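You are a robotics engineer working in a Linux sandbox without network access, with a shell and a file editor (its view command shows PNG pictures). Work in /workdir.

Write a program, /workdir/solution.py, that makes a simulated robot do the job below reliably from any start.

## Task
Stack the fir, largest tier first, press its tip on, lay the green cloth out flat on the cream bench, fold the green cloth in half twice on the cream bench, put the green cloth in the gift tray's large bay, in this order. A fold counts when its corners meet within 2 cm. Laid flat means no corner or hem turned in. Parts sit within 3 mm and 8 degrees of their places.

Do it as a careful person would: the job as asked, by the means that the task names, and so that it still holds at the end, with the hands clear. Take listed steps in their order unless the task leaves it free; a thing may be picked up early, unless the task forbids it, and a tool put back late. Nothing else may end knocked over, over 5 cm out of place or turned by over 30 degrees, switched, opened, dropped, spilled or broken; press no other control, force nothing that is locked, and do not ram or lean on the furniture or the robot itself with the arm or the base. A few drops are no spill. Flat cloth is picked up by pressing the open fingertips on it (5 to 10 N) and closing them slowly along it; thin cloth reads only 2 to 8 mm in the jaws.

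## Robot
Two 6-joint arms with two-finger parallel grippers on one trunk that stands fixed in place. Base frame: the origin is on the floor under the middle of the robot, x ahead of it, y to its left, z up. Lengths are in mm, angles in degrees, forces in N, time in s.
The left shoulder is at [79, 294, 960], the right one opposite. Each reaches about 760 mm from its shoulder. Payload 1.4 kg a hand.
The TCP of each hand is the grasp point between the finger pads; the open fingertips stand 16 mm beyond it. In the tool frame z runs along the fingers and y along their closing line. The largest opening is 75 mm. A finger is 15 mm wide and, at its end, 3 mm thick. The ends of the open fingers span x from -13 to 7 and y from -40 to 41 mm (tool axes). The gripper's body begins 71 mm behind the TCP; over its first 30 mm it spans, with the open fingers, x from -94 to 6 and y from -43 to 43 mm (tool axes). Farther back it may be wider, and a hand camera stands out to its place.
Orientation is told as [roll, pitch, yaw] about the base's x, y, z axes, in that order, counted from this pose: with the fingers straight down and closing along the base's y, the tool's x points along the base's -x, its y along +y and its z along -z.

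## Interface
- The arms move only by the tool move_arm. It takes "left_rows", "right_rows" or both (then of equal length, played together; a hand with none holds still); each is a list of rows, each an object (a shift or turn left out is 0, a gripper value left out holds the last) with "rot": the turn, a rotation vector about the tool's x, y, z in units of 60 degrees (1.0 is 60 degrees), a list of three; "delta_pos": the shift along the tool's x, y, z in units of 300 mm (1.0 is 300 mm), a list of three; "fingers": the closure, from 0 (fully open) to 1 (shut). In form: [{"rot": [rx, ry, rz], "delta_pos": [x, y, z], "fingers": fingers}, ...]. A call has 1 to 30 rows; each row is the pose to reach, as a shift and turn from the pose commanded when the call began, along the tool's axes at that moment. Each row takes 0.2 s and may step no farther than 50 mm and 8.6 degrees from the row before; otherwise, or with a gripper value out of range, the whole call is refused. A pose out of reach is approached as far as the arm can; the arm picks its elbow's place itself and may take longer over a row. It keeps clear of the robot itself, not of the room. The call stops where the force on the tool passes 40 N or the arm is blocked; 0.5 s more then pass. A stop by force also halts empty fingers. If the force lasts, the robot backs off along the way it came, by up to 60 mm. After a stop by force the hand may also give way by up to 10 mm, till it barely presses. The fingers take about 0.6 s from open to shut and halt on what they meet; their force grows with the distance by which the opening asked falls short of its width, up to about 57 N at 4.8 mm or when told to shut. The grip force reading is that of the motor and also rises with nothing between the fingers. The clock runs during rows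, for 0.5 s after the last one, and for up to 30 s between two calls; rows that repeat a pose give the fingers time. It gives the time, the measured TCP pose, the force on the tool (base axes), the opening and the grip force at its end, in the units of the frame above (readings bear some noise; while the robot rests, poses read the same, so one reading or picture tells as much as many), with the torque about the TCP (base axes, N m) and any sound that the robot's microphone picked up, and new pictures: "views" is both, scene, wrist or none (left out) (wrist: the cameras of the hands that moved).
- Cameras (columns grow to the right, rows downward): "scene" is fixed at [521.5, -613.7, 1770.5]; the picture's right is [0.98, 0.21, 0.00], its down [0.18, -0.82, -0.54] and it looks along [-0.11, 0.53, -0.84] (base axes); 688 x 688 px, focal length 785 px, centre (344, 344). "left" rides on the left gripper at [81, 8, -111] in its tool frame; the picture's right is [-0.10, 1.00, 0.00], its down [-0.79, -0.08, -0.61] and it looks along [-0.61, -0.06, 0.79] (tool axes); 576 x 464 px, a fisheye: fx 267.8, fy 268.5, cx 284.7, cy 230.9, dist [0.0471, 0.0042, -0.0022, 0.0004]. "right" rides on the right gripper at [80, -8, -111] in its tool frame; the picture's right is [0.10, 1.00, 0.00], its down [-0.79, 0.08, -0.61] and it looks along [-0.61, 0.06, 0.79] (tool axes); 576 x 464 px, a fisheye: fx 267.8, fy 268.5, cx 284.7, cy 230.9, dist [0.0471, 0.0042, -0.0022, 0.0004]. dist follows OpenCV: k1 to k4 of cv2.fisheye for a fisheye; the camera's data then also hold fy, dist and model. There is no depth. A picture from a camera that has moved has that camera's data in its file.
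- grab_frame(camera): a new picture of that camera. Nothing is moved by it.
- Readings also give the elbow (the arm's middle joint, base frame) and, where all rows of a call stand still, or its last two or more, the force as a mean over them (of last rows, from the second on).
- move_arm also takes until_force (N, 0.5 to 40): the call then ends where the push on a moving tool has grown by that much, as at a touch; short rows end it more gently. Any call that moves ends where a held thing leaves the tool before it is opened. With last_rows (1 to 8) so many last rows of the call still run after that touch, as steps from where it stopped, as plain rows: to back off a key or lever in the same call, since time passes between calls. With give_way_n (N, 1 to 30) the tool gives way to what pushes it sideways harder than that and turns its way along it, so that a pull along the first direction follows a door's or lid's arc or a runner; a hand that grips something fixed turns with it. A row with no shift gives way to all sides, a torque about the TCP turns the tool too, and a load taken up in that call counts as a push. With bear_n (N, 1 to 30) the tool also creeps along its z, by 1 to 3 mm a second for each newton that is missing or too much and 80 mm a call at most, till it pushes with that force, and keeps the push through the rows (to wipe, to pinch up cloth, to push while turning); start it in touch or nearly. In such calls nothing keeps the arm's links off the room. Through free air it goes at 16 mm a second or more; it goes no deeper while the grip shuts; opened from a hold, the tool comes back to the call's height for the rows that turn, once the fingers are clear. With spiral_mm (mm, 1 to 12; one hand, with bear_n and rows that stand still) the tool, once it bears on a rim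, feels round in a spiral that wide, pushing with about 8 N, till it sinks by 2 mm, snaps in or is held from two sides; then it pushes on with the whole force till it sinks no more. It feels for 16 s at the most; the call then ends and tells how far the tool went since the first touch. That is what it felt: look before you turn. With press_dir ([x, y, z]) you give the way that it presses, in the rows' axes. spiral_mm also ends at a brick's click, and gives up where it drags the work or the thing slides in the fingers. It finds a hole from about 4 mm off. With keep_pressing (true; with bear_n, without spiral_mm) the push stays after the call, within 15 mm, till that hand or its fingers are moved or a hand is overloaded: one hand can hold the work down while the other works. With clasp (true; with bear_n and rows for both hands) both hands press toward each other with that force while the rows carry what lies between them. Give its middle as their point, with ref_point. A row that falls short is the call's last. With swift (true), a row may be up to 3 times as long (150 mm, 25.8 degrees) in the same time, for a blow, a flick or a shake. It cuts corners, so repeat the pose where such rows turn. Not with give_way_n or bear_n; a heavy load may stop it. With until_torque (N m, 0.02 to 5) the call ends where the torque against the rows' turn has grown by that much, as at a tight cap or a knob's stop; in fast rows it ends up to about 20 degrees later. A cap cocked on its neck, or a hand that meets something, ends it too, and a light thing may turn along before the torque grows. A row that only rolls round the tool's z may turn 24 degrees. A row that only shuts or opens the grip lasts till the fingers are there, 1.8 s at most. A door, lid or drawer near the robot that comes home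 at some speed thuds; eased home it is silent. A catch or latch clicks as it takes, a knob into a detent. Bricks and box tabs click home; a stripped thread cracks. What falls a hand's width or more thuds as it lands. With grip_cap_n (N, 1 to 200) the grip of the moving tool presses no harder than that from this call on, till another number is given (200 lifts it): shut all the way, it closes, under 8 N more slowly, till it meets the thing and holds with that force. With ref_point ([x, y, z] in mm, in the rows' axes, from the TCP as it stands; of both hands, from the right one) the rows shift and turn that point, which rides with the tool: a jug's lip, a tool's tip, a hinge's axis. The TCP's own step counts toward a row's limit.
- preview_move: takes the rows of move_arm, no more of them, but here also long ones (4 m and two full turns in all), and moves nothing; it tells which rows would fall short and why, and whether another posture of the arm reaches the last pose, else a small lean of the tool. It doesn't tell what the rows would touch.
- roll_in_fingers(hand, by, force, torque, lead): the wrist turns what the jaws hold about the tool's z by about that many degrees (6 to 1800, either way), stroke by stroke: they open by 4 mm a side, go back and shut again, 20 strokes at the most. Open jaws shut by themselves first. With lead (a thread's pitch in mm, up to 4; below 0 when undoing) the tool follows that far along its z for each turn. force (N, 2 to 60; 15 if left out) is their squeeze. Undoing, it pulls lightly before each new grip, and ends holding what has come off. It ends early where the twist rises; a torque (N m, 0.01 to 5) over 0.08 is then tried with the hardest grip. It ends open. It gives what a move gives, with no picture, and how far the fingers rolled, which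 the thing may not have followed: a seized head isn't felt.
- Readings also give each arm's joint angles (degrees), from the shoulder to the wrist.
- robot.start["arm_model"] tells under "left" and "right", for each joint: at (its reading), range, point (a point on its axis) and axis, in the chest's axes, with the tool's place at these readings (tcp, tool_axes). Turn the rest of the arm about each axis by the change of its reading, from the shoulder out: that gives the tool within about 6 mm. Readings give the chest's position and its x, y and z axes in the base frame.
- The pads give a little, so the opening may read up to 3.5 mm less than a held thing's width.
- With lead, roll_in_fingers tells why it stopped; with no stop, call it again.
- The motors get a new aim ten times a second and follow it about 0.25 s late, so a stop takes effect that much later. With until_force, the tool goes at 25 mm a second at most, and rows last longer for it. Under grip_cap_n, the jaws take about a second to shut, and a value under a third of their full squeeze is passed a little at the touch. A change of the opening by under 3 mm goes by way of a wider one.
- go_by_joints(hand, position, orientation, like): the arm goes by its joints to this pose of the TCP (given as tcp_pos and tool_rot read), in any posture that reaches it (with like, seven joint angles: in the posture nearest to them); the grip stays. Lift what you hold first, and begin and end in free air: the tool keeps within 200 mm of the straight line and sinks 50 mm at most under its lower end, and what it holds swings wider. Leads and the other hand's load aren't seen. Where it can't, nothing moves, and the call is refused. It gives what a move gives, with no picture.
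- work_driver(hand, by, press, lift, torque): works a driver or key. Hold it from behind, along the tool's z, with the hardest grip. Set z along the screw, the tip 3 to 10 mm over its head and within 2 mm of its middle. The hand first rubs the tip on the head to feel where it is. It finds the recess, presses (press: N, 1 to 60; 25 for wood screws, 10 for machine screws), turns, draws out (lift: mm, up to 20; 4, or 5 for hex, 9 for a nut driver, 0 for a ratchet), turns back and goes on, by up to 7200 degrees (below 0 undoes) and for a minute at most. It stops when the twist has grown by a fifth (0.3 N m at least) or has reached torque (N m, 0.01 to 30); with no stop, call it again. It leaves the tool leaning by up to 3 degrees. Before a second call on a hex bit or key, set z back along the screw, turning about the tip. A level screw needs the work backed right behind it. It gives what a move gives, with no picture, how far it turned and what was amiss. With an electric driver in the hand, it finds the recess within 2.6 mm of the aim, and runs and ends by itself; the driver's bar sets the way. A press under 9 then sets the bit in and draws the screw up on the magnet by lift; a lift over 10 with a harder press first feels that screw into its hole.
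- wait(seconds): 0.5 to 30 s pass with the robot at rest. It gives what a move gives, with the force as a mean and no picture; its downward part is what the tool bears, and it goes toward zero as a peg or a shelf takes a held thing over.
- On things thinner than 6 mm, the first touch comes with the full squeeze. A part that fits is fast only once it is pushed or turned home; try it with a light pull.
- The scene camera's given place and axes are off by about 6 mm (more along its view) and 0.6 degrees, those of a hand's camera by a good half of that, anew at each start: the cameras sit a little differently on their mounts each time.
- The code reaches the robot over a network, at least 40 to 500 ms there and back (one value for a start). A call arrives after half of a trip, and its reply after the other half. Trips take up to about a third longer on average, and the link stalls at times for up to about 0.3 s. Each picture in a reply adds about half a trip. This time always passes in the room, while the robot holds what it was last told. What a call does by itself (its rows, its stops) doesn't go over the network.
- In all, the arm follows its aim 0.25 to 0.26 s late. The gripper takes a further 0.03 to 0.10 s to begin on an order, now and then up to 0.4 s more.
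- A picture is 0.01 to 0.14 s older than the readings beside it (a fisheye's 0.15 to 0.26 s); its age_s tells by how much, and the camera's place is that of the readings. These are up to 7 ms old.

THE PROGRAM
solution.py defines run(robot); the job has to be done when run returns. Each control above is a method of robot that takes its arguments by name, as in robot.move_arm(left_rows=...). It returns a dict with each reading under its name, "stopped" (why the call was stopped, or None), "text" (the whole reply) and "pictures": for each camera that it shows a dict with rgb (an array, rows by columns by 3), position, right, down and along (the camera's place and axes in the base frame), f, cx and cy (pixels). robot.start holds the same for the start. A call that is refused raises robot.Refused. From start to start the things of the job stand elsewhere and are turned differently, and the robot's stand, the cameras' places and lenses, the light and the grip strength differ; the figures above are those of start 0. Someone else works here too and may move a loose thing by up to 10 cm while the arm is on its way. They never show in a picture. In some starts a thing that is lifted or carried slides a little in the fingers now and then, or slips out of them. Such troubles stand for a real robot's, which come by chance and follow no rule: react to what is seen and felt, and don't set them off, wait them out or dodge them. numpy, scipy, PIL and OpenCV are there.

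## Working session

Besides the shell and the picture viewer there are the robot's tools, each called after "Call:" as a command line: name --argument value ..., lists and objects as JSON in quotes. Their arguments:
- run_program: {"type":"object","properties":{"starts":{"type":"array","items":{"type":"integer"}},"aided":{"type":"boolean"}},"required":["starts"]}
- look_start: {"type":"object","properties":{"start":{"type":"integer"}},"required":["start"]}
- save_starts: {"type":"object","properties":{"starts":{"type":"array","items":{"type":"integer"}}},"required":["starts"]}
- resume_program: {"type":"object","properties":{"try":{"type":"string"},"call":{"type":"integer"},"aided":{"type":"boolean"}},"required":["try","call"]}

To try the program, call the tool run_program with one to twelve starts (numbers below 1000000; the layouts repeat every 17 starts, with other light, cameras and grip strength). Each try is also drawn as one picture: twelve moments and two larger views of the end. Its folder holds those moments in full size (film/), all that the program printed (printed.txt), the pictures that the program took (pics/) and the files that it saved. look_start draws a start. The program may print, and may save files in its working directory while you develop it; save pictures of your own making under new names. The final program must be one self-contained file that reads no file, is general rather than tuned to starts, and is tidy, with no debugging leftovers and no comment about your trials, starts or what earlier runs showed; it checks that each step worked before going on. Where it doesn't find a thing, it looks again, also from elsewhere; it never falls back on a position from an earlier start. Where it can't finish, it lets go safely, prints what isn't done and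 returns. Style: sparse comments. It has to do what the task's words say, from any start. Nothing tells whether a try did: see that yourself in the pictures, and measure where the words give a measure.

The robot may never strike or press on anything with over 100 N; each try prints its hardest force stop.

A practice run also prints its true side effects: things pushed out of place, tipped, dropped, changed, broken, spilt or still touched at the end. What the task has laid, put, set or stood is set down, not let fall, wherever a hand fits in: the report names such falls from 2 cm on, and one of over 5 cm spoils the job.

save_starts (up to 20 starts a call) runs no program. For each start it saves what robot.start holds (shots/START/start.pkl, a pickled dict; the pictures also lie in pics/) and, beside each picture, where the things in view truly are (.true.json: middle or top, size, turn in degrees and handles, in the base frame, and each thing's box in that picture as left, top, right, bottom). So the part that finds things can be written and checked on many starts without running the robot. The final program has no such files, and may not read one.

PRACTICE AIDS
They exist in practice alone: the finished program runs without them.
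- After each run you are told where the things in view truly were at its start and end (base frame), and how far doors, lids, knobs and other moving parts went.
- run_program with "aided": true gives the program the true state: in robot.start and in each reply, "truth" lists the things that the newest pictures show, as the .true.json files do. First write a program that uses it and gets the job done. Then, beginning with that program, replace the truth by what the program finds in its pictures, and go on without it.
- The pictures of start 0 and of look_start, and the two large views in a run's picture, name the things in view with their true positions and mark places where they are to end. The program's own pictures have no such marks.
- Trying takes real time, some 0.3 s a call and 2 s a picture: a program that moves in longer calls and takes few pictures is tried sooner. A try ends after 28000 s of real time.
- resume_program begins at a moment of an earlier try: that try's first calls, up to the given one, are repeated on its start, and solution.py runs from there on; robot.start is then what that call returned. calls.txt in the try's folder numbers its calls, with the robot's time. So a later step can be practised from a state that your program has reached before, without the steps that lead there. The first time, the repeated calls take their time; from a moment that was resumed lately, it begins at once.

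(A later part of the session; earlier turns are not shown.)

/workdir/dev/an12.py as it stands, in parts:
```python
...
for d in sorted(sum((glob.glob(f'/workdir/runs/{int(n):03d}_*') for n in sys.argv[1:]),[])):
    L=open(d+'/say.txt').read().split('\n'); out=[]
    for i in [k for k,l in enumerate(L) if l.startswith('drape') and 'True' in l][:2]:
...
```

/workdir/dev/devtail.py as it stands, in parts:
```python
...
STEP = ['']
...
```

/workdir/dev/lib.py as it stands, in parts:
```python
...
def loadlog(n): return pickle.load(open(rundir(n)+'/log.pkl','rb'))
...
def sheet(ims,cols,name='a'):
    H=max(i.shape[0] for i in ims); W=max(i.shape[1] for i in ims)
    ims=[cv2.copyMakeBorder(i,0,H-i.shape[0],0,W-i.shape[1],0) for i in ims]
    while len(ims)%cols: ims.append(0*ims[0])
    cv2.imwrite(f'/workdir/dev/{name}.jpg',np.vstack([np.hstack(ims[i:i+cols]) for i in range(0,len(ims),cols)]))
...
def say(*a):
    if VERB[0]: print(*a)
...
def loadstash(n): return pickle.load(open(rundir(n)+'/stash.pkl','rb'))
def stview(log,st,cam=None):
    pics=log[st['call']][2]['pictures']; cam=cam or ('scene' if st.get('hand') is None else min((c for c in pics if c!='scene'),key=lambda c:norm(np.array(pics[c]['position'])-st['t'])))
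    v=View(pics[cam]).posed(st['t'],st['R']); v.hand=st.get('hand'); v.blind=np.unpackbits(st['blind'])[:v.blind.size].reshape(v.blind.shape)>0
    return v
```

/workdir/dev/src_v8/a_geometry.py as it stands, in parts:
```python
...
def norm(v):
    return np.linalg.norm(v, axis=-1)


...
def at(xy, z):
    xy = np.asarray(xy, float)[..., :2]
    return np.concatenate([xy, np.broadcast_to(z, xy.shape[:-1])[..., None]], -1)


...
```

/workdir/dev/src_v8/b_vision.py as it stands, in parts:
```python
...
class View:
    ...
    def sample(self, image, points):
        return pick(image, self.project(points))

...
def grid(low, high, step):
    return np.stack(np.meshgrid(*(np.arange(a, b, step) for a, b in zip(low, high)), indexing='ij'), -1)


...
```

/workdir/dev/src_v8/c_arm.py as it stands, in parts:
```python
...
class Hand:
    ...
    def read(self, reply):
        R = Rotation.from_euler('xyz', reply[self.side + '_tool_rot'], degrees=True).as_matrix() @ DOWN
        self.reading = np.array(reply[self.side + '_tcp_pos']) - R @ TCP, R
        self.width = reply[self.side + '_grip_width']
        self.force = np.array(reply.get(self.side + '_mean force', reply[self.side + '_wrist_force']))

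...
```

Call:
run_program --starts '[23,28,32,40,41,42,43,44,45,46,47,48]' --aided true

```text
start 23: the program ran to its end; ended at 620 s after 272 calls; force stops 0; side effects: none; picture: runs/034_start23/film.png
truly, at the start (base frame, mm): largest fir tier middle [322.0, -98.0, 748.0], turned 154.0 degrees; large fir tier middle [421.0, -122.0, 748.0], turned -50.0 degrees; middle fir tier middle [262.0, -177.0, 748.0], turned -172.0 degrees; small fir tier middle [394.0, -227.0, 748.0], turned 60.0 degrees; smallest fir tier middle [479.0, -220.0, 748.0], turned 55.0 degrees; fir tip middle [537.0, -111.0, 755.0], turned -38.0 degrees; green cloth middle [386.0, 126.0, 742.0], its own corners [[197.0, 222.0, 741.0], [466.0, 116.0, 742.0], [591.0, 53.0, 741.0], [427.0, 164.0, 741.0]], 65% lying open; cream bench top [457.0, -95.0, 740.0], turned -90.0 degrees; gift tray's large bay top [432.0, -390.0, 745.0], turned -90.0 degrees; fir tree foot middle [267.0, -340.0, 809.0], turned -90.0 degrees; gift tray middle [382.0, -390.0, 755.0], turned -90.0 degrees
truly, at the end (base frame, mm): largest fir tier middle [267.0, -341.0, 787.0], turned 124.0 degrees; large fir tier middle [267.0, -341.0, 804.0], turned -109.0 degrees; middle fir tier middle [267.0, -341.0, 821.0], turned 144.0 degrees; small fir tier middle [267.0, -341.0, 838.0], turned 36.0 degrees; smallest fir tier middle [267.0, -341.0, 855.0], turned -8.0 degrees; fir tip middle [267.0, -340.0, 879.0], turned -121.0 degrees; green cloth middle [434.0, -381.0, 750.0], its own corners [[342.0, -304.0, 746.0], [339.0, -308.0, 746.0], [352.0, -301.0, 748.0], [352.0, -341.0, 748.0]], 27% lying open; cream bench top [457.0, -95.0, 740.0], turned -90.0 degrees; gift tray's large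 bay top [432.0, -390.0, 745.0], turned -90.0 degrees; fir tree foot middle [267.0, -341.0, 809.0], turned -90.0 degrees; gift tray middle [382.0, -390.0, 755.0], turned -90.0 degrees

start 28: the program ran to its end; ended at 614 s after 266 calls; force stops 0; side effects: none; picture: runs/034_start28/film.png
truly, at the start (base frame, mm): largest fir tier middle [266.0, -36.0, 748.0], turned 132.0 degrees; large fir tier middle [360.0, -103.0, 748.0], turned -87.0 degrees; middle fir tier middle [615.0, -72.0, 748.0], turned 130.0 degrees; small fir tier middle [507.0, -109.0, 748.0], turned -55.0 degrees; smallest fir tier middle [513.0, -31.0, 748.0], turned 56.0 degrees; fir tip middle [370.0, -17.0, 755.0], turned 168.0 degrees; green cloth middle [514.0, 241.0, 742.0], its own corners [[328.0, 344.0, 741.0], [593.0, 229.0, 742.0], [717.0, 161.0, 741.0], [556.0, 278.0, 741.0]], 65% lying open; cream bench top [507.0, 5.0, 740.0], turned -90.0 degrees; gift tray's large bay top [482.0, -290.0, 745.0], turned -90.0 degrees; fir tree foot middle [317.0, -240.0, 809.0], turned -90.0 degrees; gift tray middle [432.0, -290.0, 755.0], turned -90.0 degrees
truly, at the end (base frame, mm): largest fir tier middle [319.0, -239.0, 787.0], turned 93.0 degrees; large fir tier middle [319.0, -239.0, 804.0], turned -103.0 degrees; middle fir tier middle [319.0, -239.0, 821.0], turned 17.0 degrees; small fir tier middle [319.0, -240.0, 838.0], turned -100.0 degrees; smallest fir tier middle [319.0, -240.0, 855.0], turned -21.0 degrees; fir tip middle [318.0, -240.0, 879.0], turned 108.0 degrees; green cloth middle [497.0, -293.0, 750.0], its own corners [[428.0, -201.0, 746.0], [424.0, -202.0, 746.0], [421.0, -204.0, 748.0], [445.0, -206.0, 749.0]], 28% lying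 open; cream bench top [507.0, 5.0, 740.0], turned -90.0 degrees; gift tray's large bay top [482.0, -290.0, 745.0], turned -90.0 degrees; fir tree foot middle [318.0, -240.0, 809.0], turned -90.0 degrees; gift tray middle [432.0, -290.0, 755.0], turned -90.0 degrees

start 32: the program ran to its end; ended at 630 s after 284 calls; force stops 0; side effects: none; picture: runs/034_start32/film.png
truly, at the start (base frame, mm): largest fir tier middle [401.0, -59.0, 748.0], turned -110.0 degrees; large fir tier middle [649.0, 43.0, 748.0], turned -144.0 degrees; middle fir tier middle [311.0, -34.0, 748.0], turned 90.0 degrees; small fir tier middle [550.0, 18.0, 748.0], turned -8.0 degrees; smallest fir tier middle [448.0, 33.0, 748.0], turned 122.0 degrees; fir tip middle [616.0, -72.0, 755.0], turned -136.0 degrees; green cloth middle [543.0, 252.0, 742.0], its own corners [[352.0, 344.0, 741.0], [623.0, 245.0, 742.0], [750.0, 185.0, 741.0], [583.0, 292.0, 741.0]], 65% lying open; cream bench top [557.0, 55.0, 740.0], turned -90.0 degrees; gift tray's large bay top [532.0, -240.0, 745.0], turned -90.0 degrees; fir tree foot middle [367.0, -190.0, 809.0], turned -90.0 degrees; gift tray middle [482.0, -240.0, 755.0], turned -90.0 degrees
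truly, at the end (base frame, mm): largest fir tier middle [368.0, -191.0, 787.0], turned -128.0 degrees; large fir tier middle [368.0, -191.0, 804.0], turned 104.0 degrees; middle fir tier middle [368.0, -191.0, 821.0], turned 81.0 degrees; small fir tier middle [367.0, -190.0, 838.0], turned 26.0 degrees; smallest fir tier middle [367.0, -191.0, 855.0], turned 78.0 degrees; fir tip middle [367.0, -191.0, 880.0], turned 156.0 degrees; green cloth middle [540.0, -231.0, 748.0], its own corners [[468.0, -143.0, 746.0], [468.0, -144.0, 747.0], [462.0, -147.0, 748.0], [461.0, -152.0, 749.0]], 27% lying open; cream bench top [557.0, 55.0, 740.0], turned -90.0 degrees; gift tray's large bay top [532.0, -240.0, 745.0], turned -90.0 degrees; fir tree foot middle [367.0, -191.0, 809.0], turned -90.0 degrees; gift tray middle [482.0, -240.0, 755.0], turned -90.0 degrees

start 40: the program ran to its end; ended at 597 s after 253 calls; force stops 0; side effects: none; picture: runs/034_start40/film.png
truly, at the start (base frame, mm): largest fir tier middle [322.0, -98.0, 748.0], turned 154.0 degrees; large fir tier middle [421.0, -122.0, 748.0], turned -50.0 degrees; middle fir tier middle [262.0, -177.0, 748.0], turned -172.0 degrees; small fir tier middle [394.0, -227.0, 748.0], turned 60.0 degrees; smallest fir tier middle [479.0, -220.0, 748.0], turned 55.0 degrees; fir tip middle [537.0, -111.0, 755.0], turned -38.0 degrees; green cloth middle [386.0, 126.0, 742.0], its own corners [[197.0, 222.0, 741.0], [466.0, 116.0, 742.0], [591.0, 53.0, 741.0], [427.0, 164.0, 741.0]], 65% lying open; cream bench top [457.0, -95.0, 740.0], turned -90.0 degrees; gift tray's large bay top [432.0, -390.0, 745.0], turned -90.0 degrees; fir tree foot middle [267.0, -340.0, 809.0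], turned -90.0 degrees; gift tray middle [382.0, -390.0, 755.0], turned -90.0 degrees
truly, at the end (base frame, mm): largest fir tier middle [266.0, -341.0, 787.0], turned 105.0 degrees; large fir tier middle [266.0, -341.0, 804.0], turned -109.0 degrees; middle fir tier middle [266.0, -342.0, 821.0], turned 144.0 degrees; small fir tier middle [266.0, -341.0, 838.0], turned 35.0 degrees; smallest fir tier middle [267.0, -341.0, 855.0], turned -9.0 degrees; fir tip middle [266.0, -341.0, 880.0], turned -121.0 degrees; green cloth middle [446.0, -387.0, 748.0], its own corners [[373.0, -297.0, 746.0], [371.0, -301.0, 746.0], [374.0, -300.0, 747.0], [371.0, -308.0, 749.0]], 27% lying open; cream bench top [457.0, -95.0, 740.0], turned -90.0 degrees; gift tray's large bay top [432.0, -390.0, 745.0], turned -90.0 degrees; fir tree foot middle [266.0, -341.0, 809.0], turned -90.0 degrees; gift tray middle [382.0, -390.0, 755.0], turned -90.0 degrees

start 41: the program ran to its end; ended at 667 s after 309 calls; force stops 0; side effects: none; picture: runs/034_start41/film.png
truly, at the start (base frame, mm): largest fir tier middle [641.0, -30.0, 748.0], turned -56.0 degrees; large fir tier middle [544.0, 17.0, 748.0], turned 100.0 degrees; middle fir tier middle [354.0, -75.0, 748.0], turned 154.0 degrees; small fir tier middle [446.0, 56.0, 748.0], turned 50.0 degrees; smallest fir tier middle [513.0, -57.0, 748.0], turned 66.0 degrees; fir tip middle [325.0, 54.0, 755.0], turned -18.0 degrees; green cloth middle [519.0, 316.0, 742.0], its own corners [[353.0, 448.0, 741.0], [595.0, 290.0, 742.0], [705.0, 203.0, 741.0], [567.0, 345.0, 741.0]], 65% lying open; cream bench top [557.0, 55.0, 740.0], turned -90.0 degrees; gift tray's large bay top [532.0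, -240.0, 745.0], turned -90.0 degrees; fir tree foot middle [367.0, -190.0, 809.0], turned -90.0 degrees; gift tray middle [482.0, -240.0, 755.0], turned -90.0 degrees
truly, at the end (base frame, mm): largest fir tier middle [370.0, -189.0, 787.0], turned -85.0 degrees; large fir tier middle [370.0, -189.0, 804.0], turned 67.0 degrees; middle fir tier middle [370.0, -189.0, 821.0], turned 146.0 degrees; small fir tier middle [369.0, -188.0, 838.0], turned -2.0 degrees; smallest fir tier middle [370.0, -188.0, 855.0], turned 28.0 degrees; fir tip middle [369.0, -189.0, 880.0], turned -65.0 degrees; green cloth middle [546.0, -242.0, 748.0], its own corners [[480.0, -146.0, 746.0], [477.0, -149.0, 746.0], [476.0, -153.0, 747.0], [471.0, -166.0, 749.0]], 26% lying open; cream bench top [557.0, 55.0, 740.0], turned -90.0 degrees; gift tray's large bay top [532.0, -240.0, 745.0], turned -90.0 degrees; fir tree foot middle [369.0, -189.0, 809.0], turned -90.0 degrees; gift tray middle [482.0, -240.0, 755.0], turned -90.0 degrees

start 42: the program ran to its end; ended at 643 s after 248 calls; force stops 0; side effects: none; picture: runs/034_start42/film.png
truly, at the start (base frame, mm): largest fir tier middle [301.0, -116.0, 748.0], turned -109.0 degrees; large fir tier middle [508.0, -49.0, 748.0], turned 95.0 degrees; middle fir tier middle [414.0, -72.0, 748.0], turned 128.0 degrees; small fir tier middle [339.0, 7.0, 748.0], turned 163.0 degrees; smallest fir tier middle [234.0, -13.0, 748.0], turned -100.0 degrees; fir tip middle [421.0, -3.0, 755.0], turned -134.0 degrees; green cloth middle [438.0, 216.0, 742.0], its own corners [[271.0, 347.0, 741.0], [514.0, 191.0, 742.0], [626.0, 105.0, 741.0], [486.0, 245.0, 741.0]], 65% lying open; cream bench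 top [457.0, 5.0, 740.0], turned -90.0 degrees; gift tray's large bay top [432.0, -290.0, 745.0], turned -90.0 degrees; fir tree foot middle [267.0, -240.0, 809.0], turned -90.0 degrees; gift tray middle [382.0, -290.0, 755.0], turned -90.0 degrees
truly, at the end (base frame, mm): largest fir tier middle [267.0, -242.0, 787.0], turned -120.0 degrees; large fir tier middle [267.0, -242.0, 804.0], turned -116.0 degrees; middle fir tier middle [267.0, -242.0, 821.0], turned 114.0 degrees; small fir tier middle [267.0, -242.0, 838.0], turned 115.0 degrees; smallest fir tier middle [267.0, -242.0, 855.0], turned -52.0 degrees; fir tip middle [267.0, -242.0, 880.0], turned 165.0 degrees; green cloth middle [424.0, -272.0, 750.0], its own corners [[336.0, -197.0, 746.0], [328.0, -209.0, 746.0], [331.0, -185.0, 753.0], [355.0, -220.0, 749.0]], 28% lying open; cream bench top [457.0, 5.0, 740.0], turned -90.0 degrees; gift tray's large bay top [432.0, -290.0, 745.0], turned -90.0 degrees; fir tree foot middle [267.0, -242.0, 809.0], turned -89.0 degrees; gift tray middle [382.0, -290.0, 755.0], turned -90.0 degrees

start 43: the program ran to its end; ended at 629 s after 255 calls; force stops 0; side effects: none; picture: runs/034_start43/film.png
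truly, at the start (base frame, mm): largest fir tier middle [274.0, -114.0, 748.0], turned -19.0 degrees; large fir tier middle [567.0, -85.0, 748.0], turned 95.0 degrees; middle fir tier middle [229.0, 69.0, 748.0], turned -93.0 degrees; small fir tier middle [452.0, -54.0, 748.0], turned 97.0 degrees; smallest fir tier middle [372.0, -100.0, 748.0], turned 77.0 degrees; fir tip middle [452.0, 3.0, 755.0], turned 105.0 degrees; green cloth middle [462.0, 218.0, 742.0], its own corners [[297.0, 351.0, 741.0], [538.0, 192.0, 742.0], [648.0, 104.0, 741.0], [511.0, 246.0, 741.0]], 65% lying open; cream bench top [507.0, 5.0, 740.0], turned -90.0 degrees; gift tray's large bay top [482.0, -290.0, 745.0], turned -90.0 degrees; fir tree foot middle [317.0, -240.0, 809.0], turned -90.0 degrees; gift tray middle [432.0, -290.0, 755.0], turned -90.0 degrees
truly, at the end (base frame, mm): largest fir tier middle [316.0, -241.0, 787.0], turned -45.0 degrees; large fir tier middle [316.0, -241.0, 804.0], turned 35.0 degrees; middle fir tier middle [316.0, -241.0, 821.0], turned -27.0 degrees; small fir tier middle [316.0, -241.0, 838.0], turned -153.0 degrees; smallest fir tier middle [316.0, -240.0, 855.0], turned 56.0 degrees; fir tip middle [316.0, -241.0, 879.0], turned 39.0 degrees; green cloth middle [491.0, -288.0, 748.0], its own corners [[417.0, -199.0, 746.0], [414.0, -201.0, 746.0], [413.0, -202.0, 747.0], [416.0, -214.0, 751.0]], 27% lying open; cream bench top [507.0, 5.0, 740.0], turned -90.0 degrees; gift tray's large bay top [482.0, -290.0, 745.0], turned -90.0 degrees; fir tree foot middle [316.0, -241.0, 809.0], turned -90.0 degrees; gift tray middle [432.0, -290.0, 755.0], turned -90.0 degrees

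start 44: the program ran to its end; ended at 589 s after 272 calls; force stops 0; side effects: none; picture: runs/034_start44/film.png
truly, at the start (base frame, mm): largest fir tier middle [305.0, -36.0, 748.0], turned -11.0 degrees; large fir tier middle [604.0, 63.0, 748.0], turned 107.0 degrees; middle fir tier middle [206.0, 28.0, 748.0], turned -92.0 degrees; small fir tier middle [394.0, 55.0, 748.0], turned -117.0 degrees; smallest fir tier middle [381.0, -61.0, 748.0], turned 118.0 degrees; fir tip middle [279.0, 42.0, 755.0], turned 130.0 degrees; green cloth middle [427.0, 270.0, 742.0], its own corners [[229.0, 348.0, 741.0], [507.0, 268.0, 742.0], [638.0, 217.0, 741.0], [465.0, 310.0, 741.0]], 65% lying open; cream bench top [457.0, 55.0, 740.0], turned -90.0 degrees; gift tray's large bay top [432.0, -240.0, 745.0], turned -90.0 degrees; fir tree foot middle [267.0, -190.0, 809.0], turned -90.0 degrees; gift tray middle [382.0, -240.0, 755.0], turned -90.0 degrees
truly, at the end (base frame, mm): largest fir tier middle [269.0, -193.0, 787.0], turned -40.0 degrees; large fir tier middle [269.0, -193.0, 804.0], turned 10.0 degrees; middle fir tier middle [269.0, -193.0, 821.0], turned -29.0 degrees; small fir tier middle [269.0, -193.0, 838.0], turned -154.0 degrees; smallest fir tier middle [269.0, -193.0, 855.0], turned 91.0 degrees; fir tip middle [268.0, -193.0, 880.0], turned 88.0 degrees; green cloth middle [441.0, -235.0, 749.0], its own corners [[369.0, -147.0, 746.0], [365.0, -148.0, 746.0], [356.0, -153.0, 747.0], [372.0, -157.0, 749.0]], 27% lying open; cream bench top [457.0, 55.0, 740.0], turned -90.0 degrees; gift tray's large bay top [432.0, -240.0, 745.0], turned -90.0 degrees; fir tree foot middle [268.0, -193.0, 809.0], turned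 -89.0 degrees; gift tray middle [382.0, -240.0, 755.0], turned -90.0 degrees

start 45: the program ran to its end; ended at 618 s after 284 calls; force stops 0; side effects: none; picture: runs/034_start45/film.png
truly, at the start (base frame, mm): largest fir tier middle [266.0, -36.0, 748.0], turned 132.0 degrees; large fir tier middle [360.0, -103.0, 748.0], turned -87.0 degrees; middle fir tier middle [615.0, -72.0, 748.0], turned 130.0 degrees; small fir tier middle [507.0, -109.0, 748.0], turned -55.0 degrees; smallest fir tier middle [513.0, -31.0, 748.0], turned 56.0 degrees; fir tip middle [370.0, -17.0, 755.0], turned 168.0 degrees; green cloth middle [514.0, 241.0, 742.0], its own corners [[328.0, 344.0, 741.0], [593.0, 229.0, 742.0], [717.0, 161.0, 741.0], [556.0, 278.0, 741.0]], 65% lying open; cream bench top [507.0, 5.0, 740.0], turned -90.0 degrees; gift tray's large bay top [482.0, -290.0, 745.0], turned -90.0 degrees; fir tree foot middle [317.0, -240.0, 809.0], turned -90.0 degrees; gift tray middle [432.0, -290.0, 755.0], turned -90.0 degrees
truly, at the end (base frame, mm): largest fir tier middle [318.0, -241.0, 787.0], turned 92.0 degrees; large fir tier middle [318.0, -241.0, 804.0], turned -107.0 degrees; middle fir tier middle [318.0, -241.0, 821.0], turned 19.0 degrees; small fir tier middle [318.0, -241.0, 838.0], turned -105.0 degrees; smallest fir tier middle [318.0, -241.0, 855.0], turned -22.0 degrees; fir tip middle [318.0, -241.0, 879.0], turned 119.0 degrees; green cloth middle [492.0, -288.0, 750.0], its own corners [[434.0, -193.0, 746.0], [421.0, -212.0, 746.0], [420.0, -185.0, 748.0], [407.0, -216.0, 746.0]], 28% lying open; cream bench top [507.0, 5.0, 740.0], turned -90.0 degrees; gift tray's large bay top [482.0, -290.0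, 745.0], turned -90.0 degrees; fir tree foot middle [318.0, -241.0, 809.0], turned -90.0 degrees; gift tray middle [432.0, -290.0, 755.0], turned -90.0 degrees

start 46: the program ran to its end; ended at 554 s after 252 calls; force stops 0; side effects: none; picture: runs/034_start46/film.png
truly, at the start (base frame, mm): largest fir tier middle [412.0, -43.0, 748.0], turned 80.0 degrees; large fir tier middle [508.0, -81.0, 748.0], turned 107.0 degrees; middle fir tier middle [310.0, -87.0, 748.0], turned -36.0 degrees; small fir tier middle [646.0, -115.0, 748.0], turned -69.0 degrees; smallest fir tier middle [495.0, 1.0, 748.0], turned 158.0 degrees; fir tip middle [341.0, -5.0, 755.0], turned 101.0 degrees; green cloth middle [459.0, 219.0, 742.0], its own corners [[281.0, 335.0, 741.0], [537.0, 201.0, 742.0], [656.0, 125.0, 741.0], [504.0, 253.0, 741.0]], 65% lying open; cream bench top [507.0, 5.0, 740.0], turned -90.0 degrees; gift tray's large bay top [482.0, -290.0, 745.0], turned -90.0 degrees; fir tree foot middle [317.0, -240.0, 809.0], turned -90.0 degrees; gift tray middle [432.0, -290.0, 755.0], turned -90.0 degrees
truly, at the end (base frame, mm): largest fir tier middle [318.0, -240.0, 787.0], turned -3.0 degrees; large fir tier middle [318.0, -240.0, 804.0], turned 45.0 degrees; middle fir tier middle [318.0, -240.0, 821.0], turned -43.0 degrees; small fir tier middle [318.0, -240.0, 838.0], turned 178.0 degrees; smallest fir tier middle [318.0, -240.0, 855.0], turned 78.0 degrees; fir tip middle [318.0, -240.0, 880.0], turned 42.0 degrees; green cloth middle [491.0, -285.0, 748.0], its own corners [[417.0, -201.0, 746.0], [414.0, -205.0, 746.0], [411.0, -200.0, 748.0], [411.0, -212.0, 749.0]], 28% lying open; cream bench top [507.0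, 5.0, 740.0], turned -90.0 degrees; gift tray's large bay top [482.0, -290.0, 745.0], turned -90.0 degrees; fir tree foot middle [318.0, -240.0, 809.0], turned -90.0 degrees; gift tray middle [432.0, -290.0, 755.0], turned -90.0 degrees

start 47: the program ran to its end; ended at 640 s after 256 calls; force stops 0; side effects: none; picture: runs/034_start47/film.png
truly, at the start (base frame, mm): largest fir tier middle [333.0, -121.0, 748.0], turned -88.0 degrees; large fir tier middle [541.0, -78.0, 748.0], turned 85.0 degrees; middle fir tier middle [263.0, -8.0, 748.0], turned -1.0 degrees; small fir tier middle [352.0, -41.0, 748.0], turned 48.0 degrees; smallest fir tier middle [480.0, 8.0, 748.0], turned 116.0 degrees; fir tip middle [393.0, -120.0, 755.0], turned 9.0 degrees; green cloth middle [378.0, 235.0, 742.0], its own corners [[210.0, 365.0, 741.0], [454.0, 210.0, 742.0], [566.0, 125.0, 741.0], [426.0, 264.0, 741.0]], 65% lying open; cream bench top [457.0, 5.0, 740.0], turned -90.0 degrees; gift tray's large bay top [432.0, -290.0, 745.0], turned -90.0 degrees; fir tree foot middle [267.0, -240.0, 809.0], turned -90.0 degrees; gift tray middle [382.0, -290.0, 755.0], turned -90.0 degrees
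truly, at the end (base frame, mm): largest fir tier middle [268.0, -239.0, 787.0], turned -163.0 degrees; large fir tier middle [268.0, -239.0, 804.0], turned 17.0 degrees; middle fir tier middle [268.0, -239.0, 821.0], turned -41.0 degrees; small fir tier middle [268.0, -239.0, 838.0], turned 11.0 degrees; smallest fir tier middle [268.0, -239.0, 855.0], turned 34.0 degrees; fir tip middle [268.0, -239.0, 880.0], turned -13.0 degrees; green cloth middle [442.0, -279.0, 748.0], its own corners [[372.0, -192.0, 746.0], [370.0, -192.0, 746.0], [362.0, -192.0, 747.0], [363.0, -205.0, 748.0]], 29% lying open; cream bench top [457.0, 5.0, 740.0], turned -90.0 degrees; gift tray's large bay top [432.0, -290.0, 745.0], turned -90.0 degrees; fir tree foot middle [268.0, -239.0, 809.0], turned -90.0 degrees; gift tray middle [382.0, -290.0, 755.0], turned -90.0 degrees

start 48: the program ran to its end; ended at 590 s after 272 calls; force stops 0; side effects: none; picture: runs/034_start48/film.png
truly, at the start (base frame, mm): largest fir tier middle [437.0, -62.0, 748.0], turned 166.0 degrees; large fir tier middle [665.0, -67.0, 748.0], turned 126.0 degrees; middle fir tier middle [244.0, -120.0, 748.0], turned 87.0 degrees; small fir tier middle [312.0, -40.0, 748.0], turned 161.0 degrees; smallest fir tier middle [513.0, -63.0, 748.0], turned 153.0 degrees; fir tip middle [573.0, -62.0, 755.0], turned -71.0 degrees; green cloth middle [457.0, 208.0, 742.0], its own corners [[320.0, 371.0, 741.0], [526.0, 168.0, 742.0], [617.0, 61.0, 741.0], [509.0, 228.0, 741.0]], 64% lying open; cream bench top [507.0, 5.0, 740.0], turned -90.0 degrees; gift tray's large bay top [482.0, -290.0, 745.0], turned -90.0 degrees; fir tree foot middle [317.0, -240.0, 809.0], turned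 -90.0 degrees; gift tray middle [432.0, -290.0, 755.0], turned -90.0 degrees
truly, at the end (base frame, mm): largest fir tier middle [316.0, -241.0, 787.0], turned 116.0 degrees; large fir tier middle [317.0, -241.0, 804.0], turned 77.0 degrees; middle fir tier middle [317.0, -241.0, 821.0], turned 77.0 degrees; small fir tier middle [316.0, -241.0, 838.0], turned 137.0 degrees; smallest fir tier middle [317.0, -241.0, 855.0], turned 87.0 degrees; fir tip middle [317.0, -241.0, 881.0], turned -165.0 degrees; green cloth middle [484.0, -285.0, 749.0], its own corners [[401.0, -206.0, 746.0], [398.0, -206.0, 747.0], [400.0, -199.0, 747.0], [418.0, -210.0, 749.0]], 27% lying open; cream bench top [507.0, 5.0, 740.0], turned -90.0 degrees; gift tray's large bay top [482.0, -290.0, 745.0], turned -90.0 degrees; fir tree foot middle [316.0, -241.0, 809.0], turned -90.0 degrees; gift tray middle [432.0, -290.0, 755.0], turned -90.0 degrees
```

```bash
cd /workdir/dev; python3 rep.py 34 400
```

```text
23 |b [0.65] peer [0.65] |d S [0.65] peer [0.65] peer [0.65] [0.96 z17] peer [0.96 z17] peer [0.96 z17] |d S [0.92] peer [0.92] peer [0.92] peer [0.92] [0.99 z10] peer [0.99 z10] peer [0.99 z10] |f w1.9/1.9 [4,9] chk-6+4,3 |g [5,8] [6,5] w2.1 <10> chk+0+7,18 |p bay583 <10> peer <10> bay492 <11> bay442 w1.6 <40> peer <40> bay110 chk+0-1,12
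28 |b [0.65] |d S [0.66] [0.94] |d S [0.88] [0.98 z16] |f w1.8/2.0 [5,18] chk+0+8,7 |g [5,16] [4,15] w2.2 <16> chk-12+5,9 |p bay580 <17> bay512 <17> bay439 w2.6 <24> bay99 chk+6+0,8
32 |b SLIP [0.65] |d S [0.65] [0.95] |d S [0.93] [1.0 z13] |f w1.9/2.0 [4,4] chk+0+2,6 |g [4,2] w2.2 <11> peer <11> chk-1+1,7 |p bay576 <12> peer <12> bay559 <13> peer <13> bay483 w2.0 <11> bay113 chk+6-2,6
40 |b [0.65] |d S [0.65] [0.95] |d S [0.94] [1.0 z3] |f w1.8/1.8 [4,6] chk-2+3,3 |g [4,6] w2.1 <10> peer <10> chk+2+1,4 |p bay575 <8> peer <8> peer <8> bay493 <8> peer <8> bay439 w3.5 <11> bay96 chk-1-1,13
41 |b [0.65] |d S [0.64] S [0.64] [0.95] |d S [0.92] [0.99 z5] |f w1.9/1.9 [4,10] chk+0+2,5 |g [5,7] w2.1 <17> chk-1+2,8 |p bay572 <18> peer <18> bay576 <21> peer <21> peer <21> bay478 w2.9 <22> peer <22> bay99 chk+5-4,7
42 |b [0.65] |d S [0.66] peer [0.66] peer [0.66] peer [0.66] [0.94] |d S [0.87] peer [0.87] [1.0 z5] |f w1.5/1.9 [11,31] chk-15-3,7 |g [12,23] w2.3 <24> chk+6+15,12 |p bay587 <24> bay494 <24> peer <24> bay550 w1.5 <42> peer <42> bay110 chk+1+0,12
43 |b [0.65] |d S [0.65] [0.95] |d S [0.87] [1.0 z5] |f w2.0/1.7 [1,19] chk+0+0,2 |g [2,18] w2.0 <15> peer <15> chk+0+2,5 |p bay578 <12> bay527 <12> peer <12> bay464 w3.1 <15> peer <15> bay101 chk+2+0,5
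44 |b [0.65] |d S [0.64] [0.95] |d S [0.9] [1.0 z5] |f w1.8/1.8 [4,10] chk-5+6,4 |g [4,9] [5,9] w2.2 <9> chk-6+10,8 |p bay576 <15> peer <15> bay495 <15> peer <15> bay538 w3.0 <16> bay96 chk+2+0,8
45 |b [0.65] |d S [0.65] [0.94] |d S [0.87] [0.97 z19] |f w0.0/2.0 [0.94] SLIP SLIP w0.0/1.7 [0.93] w1.7/2.0 [15,22] chk-8+11,11 |g [22,21] [22,18] w2.1 <34> chk+0+11,10 |p bay576 <35> peer <35> bay492 <36> bay452 w2.6 <35> peer <35> bay103 chk+6-5,6
46 |b [0.65] |d S [0.66] [0.94] |d S [0.89] [1.0 z11] |f w1.9/1.9 [6,7] chk-3+3,4 |g [7,6] w2.2 <14> chk+3+4,17 |p bay574 <13> peer <13> bay506 <13> bay443 w2.6 <13> peer <13> bay108 chk+2-1,5
47 |b [0.65] |d S [0.65] peer [0.65] peer [0.65] peer [0.65] [0.95] |d S [0.83] [1.0 z15] |f w2.0/2.0 [4,8] chk-4+0,4 |g [5,7] w2.4 <12> chk+5+8,6 |p bay576 <12> peer <12> bay495 <13> bay448 w0.0 <13> bay453 w3.2 <16> peer <16> bay109 chk+1-1,8
48 |b [0.65] |d [0.94] |d S [0.88] [1.0 z4] |f w2.0/2.0 [4,14] chk-3+4,5 |g [4,14] w2.0 <12> chk-1+3,6 |p bay576 <17> bay500 <17> bay445 w0.0 <17> bay448 w2.3 <21> peer <21> bay100 chk+4-1,5
```

```bash
cd /workdir/dev; cat film.py; cat lib.py
```

```text
from lib import *
# film.py size cols runs... [-t tags]
a=sys.argv[1:]; tags=None
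if '-t' in a: tags=a[a.index('-t')+1].split(','); a=a[:a.index('-t')]
W=int(a[0]); ims=[]
for n in a[2:]:
    log=loadlog(n); k=0
    cnt={}
    for st in loadstash(n):
        cnt[st['tag']]=cnt.get(st['tag'],-1)+1; st['tag']+=str(cnt[st['tag']])
        if 't' not in st or (st['tag'][:5] in ('hover','sight') if tags is None else not any(t in (st['tag'],st['tag'].rstrip('0123456789'),st.get('step'),st.get('step','')+'.'+st['tag'].rstrip('0123456789')) for t in tags)): continue
        v=stview(log,st)
        if 'raw' in st:
            c=st['raw']*[1,1,.5]+[0,0,370]; q=v.project(c); h=st.get('half',280)*v.f[0]/norm(c-v.t)
            im=cv2.warpAffine(show(v,scale=1,gamma=.75),np.array([[W/2/h,0,W/2-q[0]*W/2/h],[0,W/2/h,W/2-q[1]*W/2/h]]),(W,W))
        elif v.lens is None or 'centre' in st:
            c=st['centre'] if 'centre' in st else np.mean(st['corners'],0); h=st.get('half',270)
            P=at(grid(c-h,c+h,2*h/W)[:W,:W],742.)[::-1,::-1]
            im=np.uint8(np.clip(1.2*np.stack([v.sample(v.rgb[...,j],P) for j in (2,1,0)],-1),0,255)).copy()
            px=lambda q: np.int32(W-1-(np.asarray(q)[...,:2]-c+h)[...,::-1]*W/2/h)
            for nm,q in zip('ABCD',st.get('corners',[])): cv2.circle(im,tuple(px(q)),2,(0,0,255),-1); cv2.putText(im,nm,tuple(px(q)+3),0,.4,(0,0,255),1)
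            for poly in st.get('polys',[]): cv2.polylines(im,[px(poly)],True,(255,0,255),1)
        else: im=cv2.resize(show(v,scale=1,crop=(130,70,440,380),gamma=.7),(W,W))
        cv2.putText(im,f"{n} {st['tag']}",(3,12),0,.4,(255,0,0),1); ims.append(im); k+=1
    if k>int(a[1])/2:
        while len(ims)%int(a[1]): ims.append(0*ims[0])
sheet(ims,int(a[1]))
import glob,pickle,json,sys,time
for _f in sorted(glob.glob('/workdir/src/[a-y]_*.py')): exec(compile(open(_f).read(),_f,'exec'))
np.set_printoptions(precision=1, suppress=True, linewidth=200)
def load(s):
    d=pickle.load(open(f'/workdir/shots/{s}/start.pkl','rb'))
    t={o['name']:o for o in json.load(open(f'/workdir/shots/{s}/pics/000_scene.true.json'))['things']}
    return d,t
def rundir(n): n=str(n).split(':'); return glob.glob(f'/workdir/runs/{int(n[0]):03d}_*'+(f'start{n[1]}' if n[1:] else ''))[0]
def loadlog(n): return pickle.load(open(rundir(n)+'/log.pkl','rb'))
def show(view,pts=(),scale=2,crop=None,gamma=1):
    im=cv2.resize((255*(view.rgb[...,::-1]/255)**gamma).astype(np.uint8),None,fx=scale,fy=scale,interpolation=cv2.INTER_CUBIC)
    for k,P in enumerate(pts):
        P=np.atleast_2d(P)
        for q in (view.project(P) if P.shape[-1]==3 else P): cv2.circle(im,tuple(np.int32((q+0.5)*scale)),1,[(0,0,255),(255,0,255),(0,255,255),(255,255,0)][k%4],-1)
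    if crop is not None: x0,y0,x1,y1=[int(scale*int(c)) for c in crop]; im=im[y0:y1,x0:x1]
    return im
def sheet(ims,cols,name='a'):
    H=max(i.shape[0] for i in ims); W=max(i.shape[1] for i in ims)
    ims=[cv2.copyMakeBorder(i,0,H-i.shape[0],0,W-i.shape[1],0) for i in ims]
    while len(ims)%cols: ims.append(0*ims[0])
    cv2.imwrite(f'/workdir/dev/{name}.jpg',np.vstack([np.hstack(ims[i:i+cols]) for i in range(0,len(ims),cols)]))
def trueview(s,pic=None):
    d,t=load(s); v=View(pic or d['pictures']['scene']); b=np.array([*t['cream bench']['top'][:2],0]); g=np.array([*t['gift tray']['centre'][:2],0])
    P,B=room_edges(b,g,local(g,v.t))
    def draw(x): w=v.moved(x,v.t); return w.project(P),w.normals(P,B)
    x,_,m=fit_edges(v.grey,v.blind,draw,np.diag(np.square([10,10,10,.5,.5,.5])),25)
    return v.moved(x,v.t)
VERB=[0]
def say(*a):
    if VERB[0]: print(*a)
def stash(*a,**k): pass
def step(*a): say(*a)
def trace(*a): pass
def loadstash(n): return pickle.load(open(rundir(n)+'/stash.pkl','rb'))
def stview(log,st,cam=None):
    pics=log[st['call']][2]['pictures']; cam=cam or ('scene' if st.get('hand') is None else min((c for c in pics if c!='scene'),key=lambda c:norm(np.array(pics[c]['position'])-st['t'])))
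    v=View(pics[cam]).posed(st['t'],st['R']); v.hand=st.get('hand'); v.blind=np.unpackbits(st['blind'])[:v.blind.size].reshape(v.blind.shape)>0
    return v
```

```bash
cd /workdir/dev; cat > stage.py <<'E'
# stage.py RUN SIZE COLS STEP [starts]: the look that ended a step (d flat, f fold1, g fold2, p packed)
from lib import *
run,W,cols,steps=int(sys.argv[1]),int(sys.argv[2]),int(sys.argv[3]),sys.argv[4]
starts=sys.argv[5:] or sorted((d.split('start')[1] for d in glob.glob(f'/workdir/runs/{run:03d}_*')),key=lambda s:int(s.split('_')[0]))
ims=[]
for s in starts:
    n=f'{run}:{s}'; log=loadlog(n); S=loadstash(n)
    for stp in steps:
        L=[st for st in S if st['step']==stp and st['tag']==('look' if stp in 'df' else 'close')]
        if not L: ims.append(np.zeros((W,W,3),np.uint8)); continue
        st=L[-1]; v=stview(log,st); c=st['centre']; h=st['half']-45
        P=at(grid(c-h,c+h,2*h/W)[:W,:W],742.+5*(stp=='p'))[::-1,::-1]
        im=np.stack([v.sample(v.rgb[...,j],P) for j in (2,1,0)],-1); im=np.uint8(np.clip(im*130/np.median(im[W//3:-W//3,W//3:-W//3,1]),0,255)).copy()
        px=lambda q: np.int32(W-1-(np.asarray(q)[...,:2]-c+h)[...,::-1]*W/2/h)
        for nm,q in zip('ABCD',st.get('corners',[])): cv2.circle(im,tuple(px(q)),2,(0,0,255),-1); cv2.putText(im,nm,tuple(px(q)+3),0,.4,(0,0,255),1)
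        cv2.putText(im,f"{s} {stp}",(3,12),0,.4,(255,0,0),1); ims.append(im)
sheet(ims,cols)
E
python3 stage.py 34 330 4 d
```

```text
(no output)
```

View /workdir/dev/a.jpg

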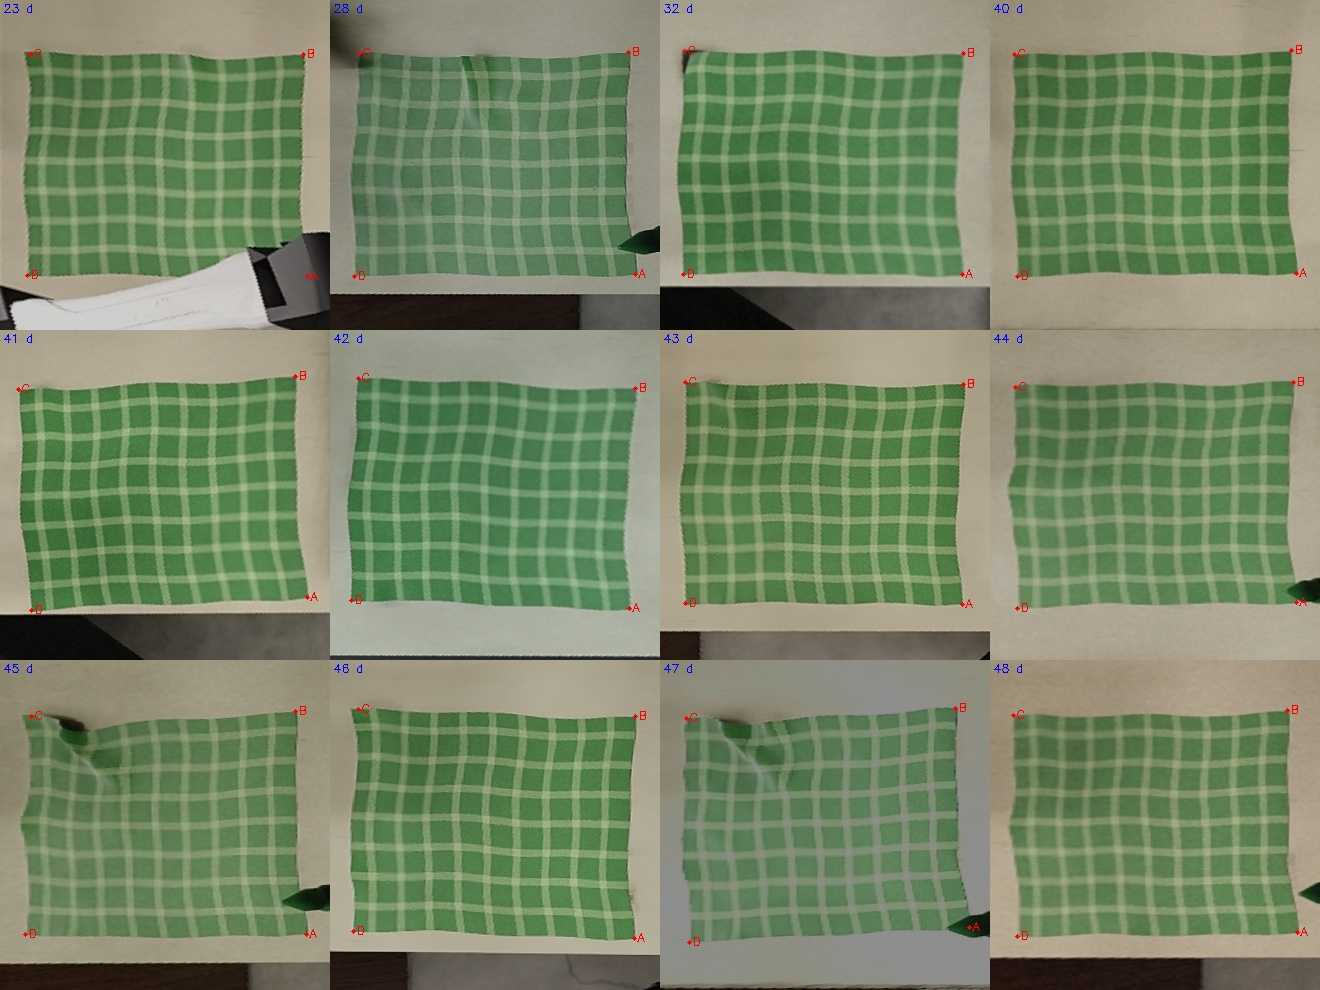

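```bash
cd /workdir/dev; python3 stage.py 34 330 4 f; cat > an14.py <<'E'
# true corners before/after fold 1 in the sheet's frame
from lib import *
for run in sys.argv[1:]:
  for d in sorted(glob.glob(f'/workdir/runs/{int(run):03d}_*')):
    L=open(d+'/say.txt').read().split('\n'); stp=''; T={}; plan=''; w=''
    for l in L:
        if l.startswith('STEP'): stp=l[5:]
        if l.startswith('TRUE'): T[stp]=np.array(eval(l[5:l.index(']]')+2]))
        if l.startswith('plan'): plan=l[5:]
    if 'f' in T:
        P=T['f']; print(d[-7:], 'B-A',(P[1]-P[0]),'C-D',(P[2]-P[3]), 'BC %.0f AD %.0f'%(norm(P[1]-P[2]),norm(P[0]-P[3])), plan)
E
python3 an14.py 30 32 34
```

```text
start17 B-A [3 3 0] C-D [5 5 1] BC 380 AD 378 [398.1 169.2 0.9] [360. 169.2 0. ] [('right', array([0. , 0. , 90.9]), array([-30., 0., 90.])), ('left', array([0. , 0. , 90.9]), array([-30., 0., 90.]))]
start18 B-A [2 2 0] C-D [5 3 0] BC 378 AD 377 [397.5 122.4 -0.7] [360. 122.4 0. ] [('right', array([0. , 0. , 89.3]), array([-30., 0., 90.])), ('left', array([0. , 0. , 89.3]), array([-26., 0., 90.]))]
start19 B-A [3 4 0] C-D [1 5 1] BC 380 AD 379 [427.4 119.8 -1.1] [360. 119.8 0. ] [('right', array([0. , 0. , 88.9]), array([-30., 0., 90.])), ('left', array([0. , 0. , 88.9]), array([-26., 0., 90.]))]
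start20 B-A [2 2 0] C-D [-1  9  1] BC 382 AD 375 [425.6 123. 0.5] [360. 123. 0.] [('right', array([0. , 0. , 90.5]), array([-30., 0., 90.])), ('left', array([0. , 0. , 90.5]), array([-30., 0., 90.]))]
start21 B-A [2 1 0] C-D [1 6 1] BC 379 AD 374 [399.9 119.5 0.2] [360. 119.5 0. ] [('right', array([0. , 0. , 90.2]), array([-30., 0., 90.])), ('left', array([0. , 0. , 90.2]), array([-30., 0., 90.]))]
start22 B-A [4 0 0] C-D [3 4 9] BC 380 AD 376 [398.6 114.1 0.1] [360. 114.1 0. ] [('right', array([0. , 0. , 90.1]), array([-30., 0., 90.])), ('left', array([0. , 0. , 90.1]), array([-26., 0., 90.]))]
start25 B-A [5 0 0] C-D [5 1 0] BC 379 AD 378 [395.9 119.9 -0.8] [360. 119.9 0. ] [('right', array([0. , 0. , 89.2]), array([-30., 0., 90.])), ('left', array([0. , 0. , 89.2]), array([-26., 0., 90.]))]
start27 B-A [3 2 0] C-D [5 5 1] BC 379 AD 376 [395.4 120.6 0.5] [360. 120.6 0. ] [('right', array([0. , 0. , 90.5]), array([-30., 0., 90.])), ('left', array([0. , 0. , 90.5]), array([-30., 0., 90.]))]
start30 B-A [4 4 0] C-D [3 6 1] BC 379 AD 377 [405.4 117.4 0.6] [360. 117.4 0. ] [('right', array([0. , 0. , 90.6]), array([-30., -0., 90.])), ('left', array([0. , 0. , 90.6]), array([-30., -0., 90.]))]
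start23 B-A [6 7 0] C-D [22 15  0] BC 379 AD 372 [394.7 122.2 -0.2] [360. 122.2 0. ] [array([0. , 0. , 89.8]), array([0. , 0. , 89.8])]
start26 B-A [2 2 0] C-D [4 8 1] BC 380 AD 374 [390. 120.5 -2.7] [360. 120.5 0. ] [array([0. , 0. , 87.3]), array([-0. , -5. , 87.3])]
start29 B-A [3 4 0] C-D [3 7 8] BC 376 AD 373 [397.3 120.8 -0.3] [360. 120.8 0. ] [array([0. , 0. , 89.7]), array([0. , 0. , 89.7])]
start31 B-A [0 0 1] C-D [5 5 0] BC 381 AD 376 [394.8 121.8 0.2] [360. 121.8 0. ] [array([0. , 0. , 90.2]), array([0. , 0. , 90.2])]
start33 B-A [2 2 0] C-D [14  2  0] BC 378 AD 378 [399.3 118.3 -0.8] [360. 118.3 0. ] [array([0. , 0. , 89.2]), array([0. , 0. , 89.2])]
start34 B-A [4 4 0] C-D [1 8 1] BC 380 AD 376 [394.1 147.1 -1.5] [360. 147.1 0. ] [array([0. , 0. , 88.5]), array([0. , 0. , 88.5])]
start35 B-A [6 3 0] C-D [8 7 0] BC 379 AD 375 [395.3 114.4 2. ] [360. 114.4 0. ] [array([0., 0., 92.]), array([0., 0., 92.])]
start36 B-A [2 3 0] C-D [6 5 0] BC 379 AD 377 [418. 123. -3.5] [360. 123. 0.] [array([0. , 0. , 86.5]), array([0. , 0. , 86.5])]
start37 B-A [1 3 0] C-D [3 7 1] BC 379 AD 375 [426.3 116.3 1. ] [360. 116.3 0. ] [array([0., 0., 91.]), array([0., 0., 91.])]
start38 B-A [3 5 0] C-D [0 5 1] BC 379 AD 379 [392. 119.8 0.4] [360. 119.8 0. ] [array([0. , 0. , 90.4]), array([0. , 0. , 90.4])]
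start23 B-A [2 3 0] C-D [5 7 1] BC 379 AD 375 [398.9 121.6 -0.4] [360. 121.6 0. ] [array([0. , 0. , 89.6]), array([0. , 0. , 89.6])]
start28 B-A [5 1 0] C-D [18  3  0] BC 379 AD 377 [395.8 121. -0.1] [360. 121. 0.] [array([0. , 0. , 89.9]), array([0. , 0. , 89.9])]
start32 B-A [2 3 0] C-D [1 4 1] BC 379 AD 378 [418.3 123.4 -0.6] [360. 123.4 0. ] [array([0. , 0. , 89.4]), array([0. , 0. , 89.4])]
start40 B-A [2 4 0] C-D [4 5 1] BC 379 AD 378 [395.1 119.3 0.3] [360. 119.3 0. ] [array([0. , 0. , 90.3]), array([0. , 0. , 90.3])]
start41 B-A [3 3 0] C-D [ 2 10  1] BC 380 AD 373 [422.8 118.5 2.5] [360. 118.5 0. ] [array([0. , 0. , 92.5]), array([-0. , 10. , 92.5])]
start42 B-A [7 9 0] C-D [ 9 30  0] BC 379 AD 358 [390. 124.8 -2.3] [360. 124.8 0. ] [array([0. , 0. , 87.7]), array([0. , 0. , 87.7])]
start43 B-A [ 1 -1  1] C-D [19  2  0] BC 380 AD 377 [393.8 122.9 -0.3] [360. 122.9 0. ] [array([0. , 0. , 89.7]), array([-0. , -5. , 89.7])]
start44 B-A [4 1 0] C-D [10  1  0] BC 380 AD 380 [398.9 117.4 0.7] [360. 117.4 0. ] [array([0. , 0. , 90.7]), array([0. , 0. , 90.7])]
start45 B-A [12  9  0] C-D [-12  18   0] BC 380 AD 372 [392.3 102.6 6.9] [360. 102.6 0. ] [array([0. , 0. , 96.9]), array([0. , 0. , 96.9])]
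start46 B-A [3 5 0] C-D [4 6 1] BC 377 AD 376 [393.4 124.2 -1.9] [360. 124.2 0. ] [array([0. , 0. , 88.1]), array([0. , 0. , 88.1])]
start47 B-A [3 2 0] C-D [6 6 0] BC 380 AD 376 [387.4 116.1 2.5] [360. 116.1 0. ] [array([0. , 0. , 92.5]), array([0. , 0. , 92.5])]
start48 B-A [3 2 0] C-D [12  7  0] BC 380 AD 375 [394.1 119.1 0.6] [360. 119.1 0. ] [array([0. , 0. , 90.6]), array([0. , 0. , 90.6])]
```

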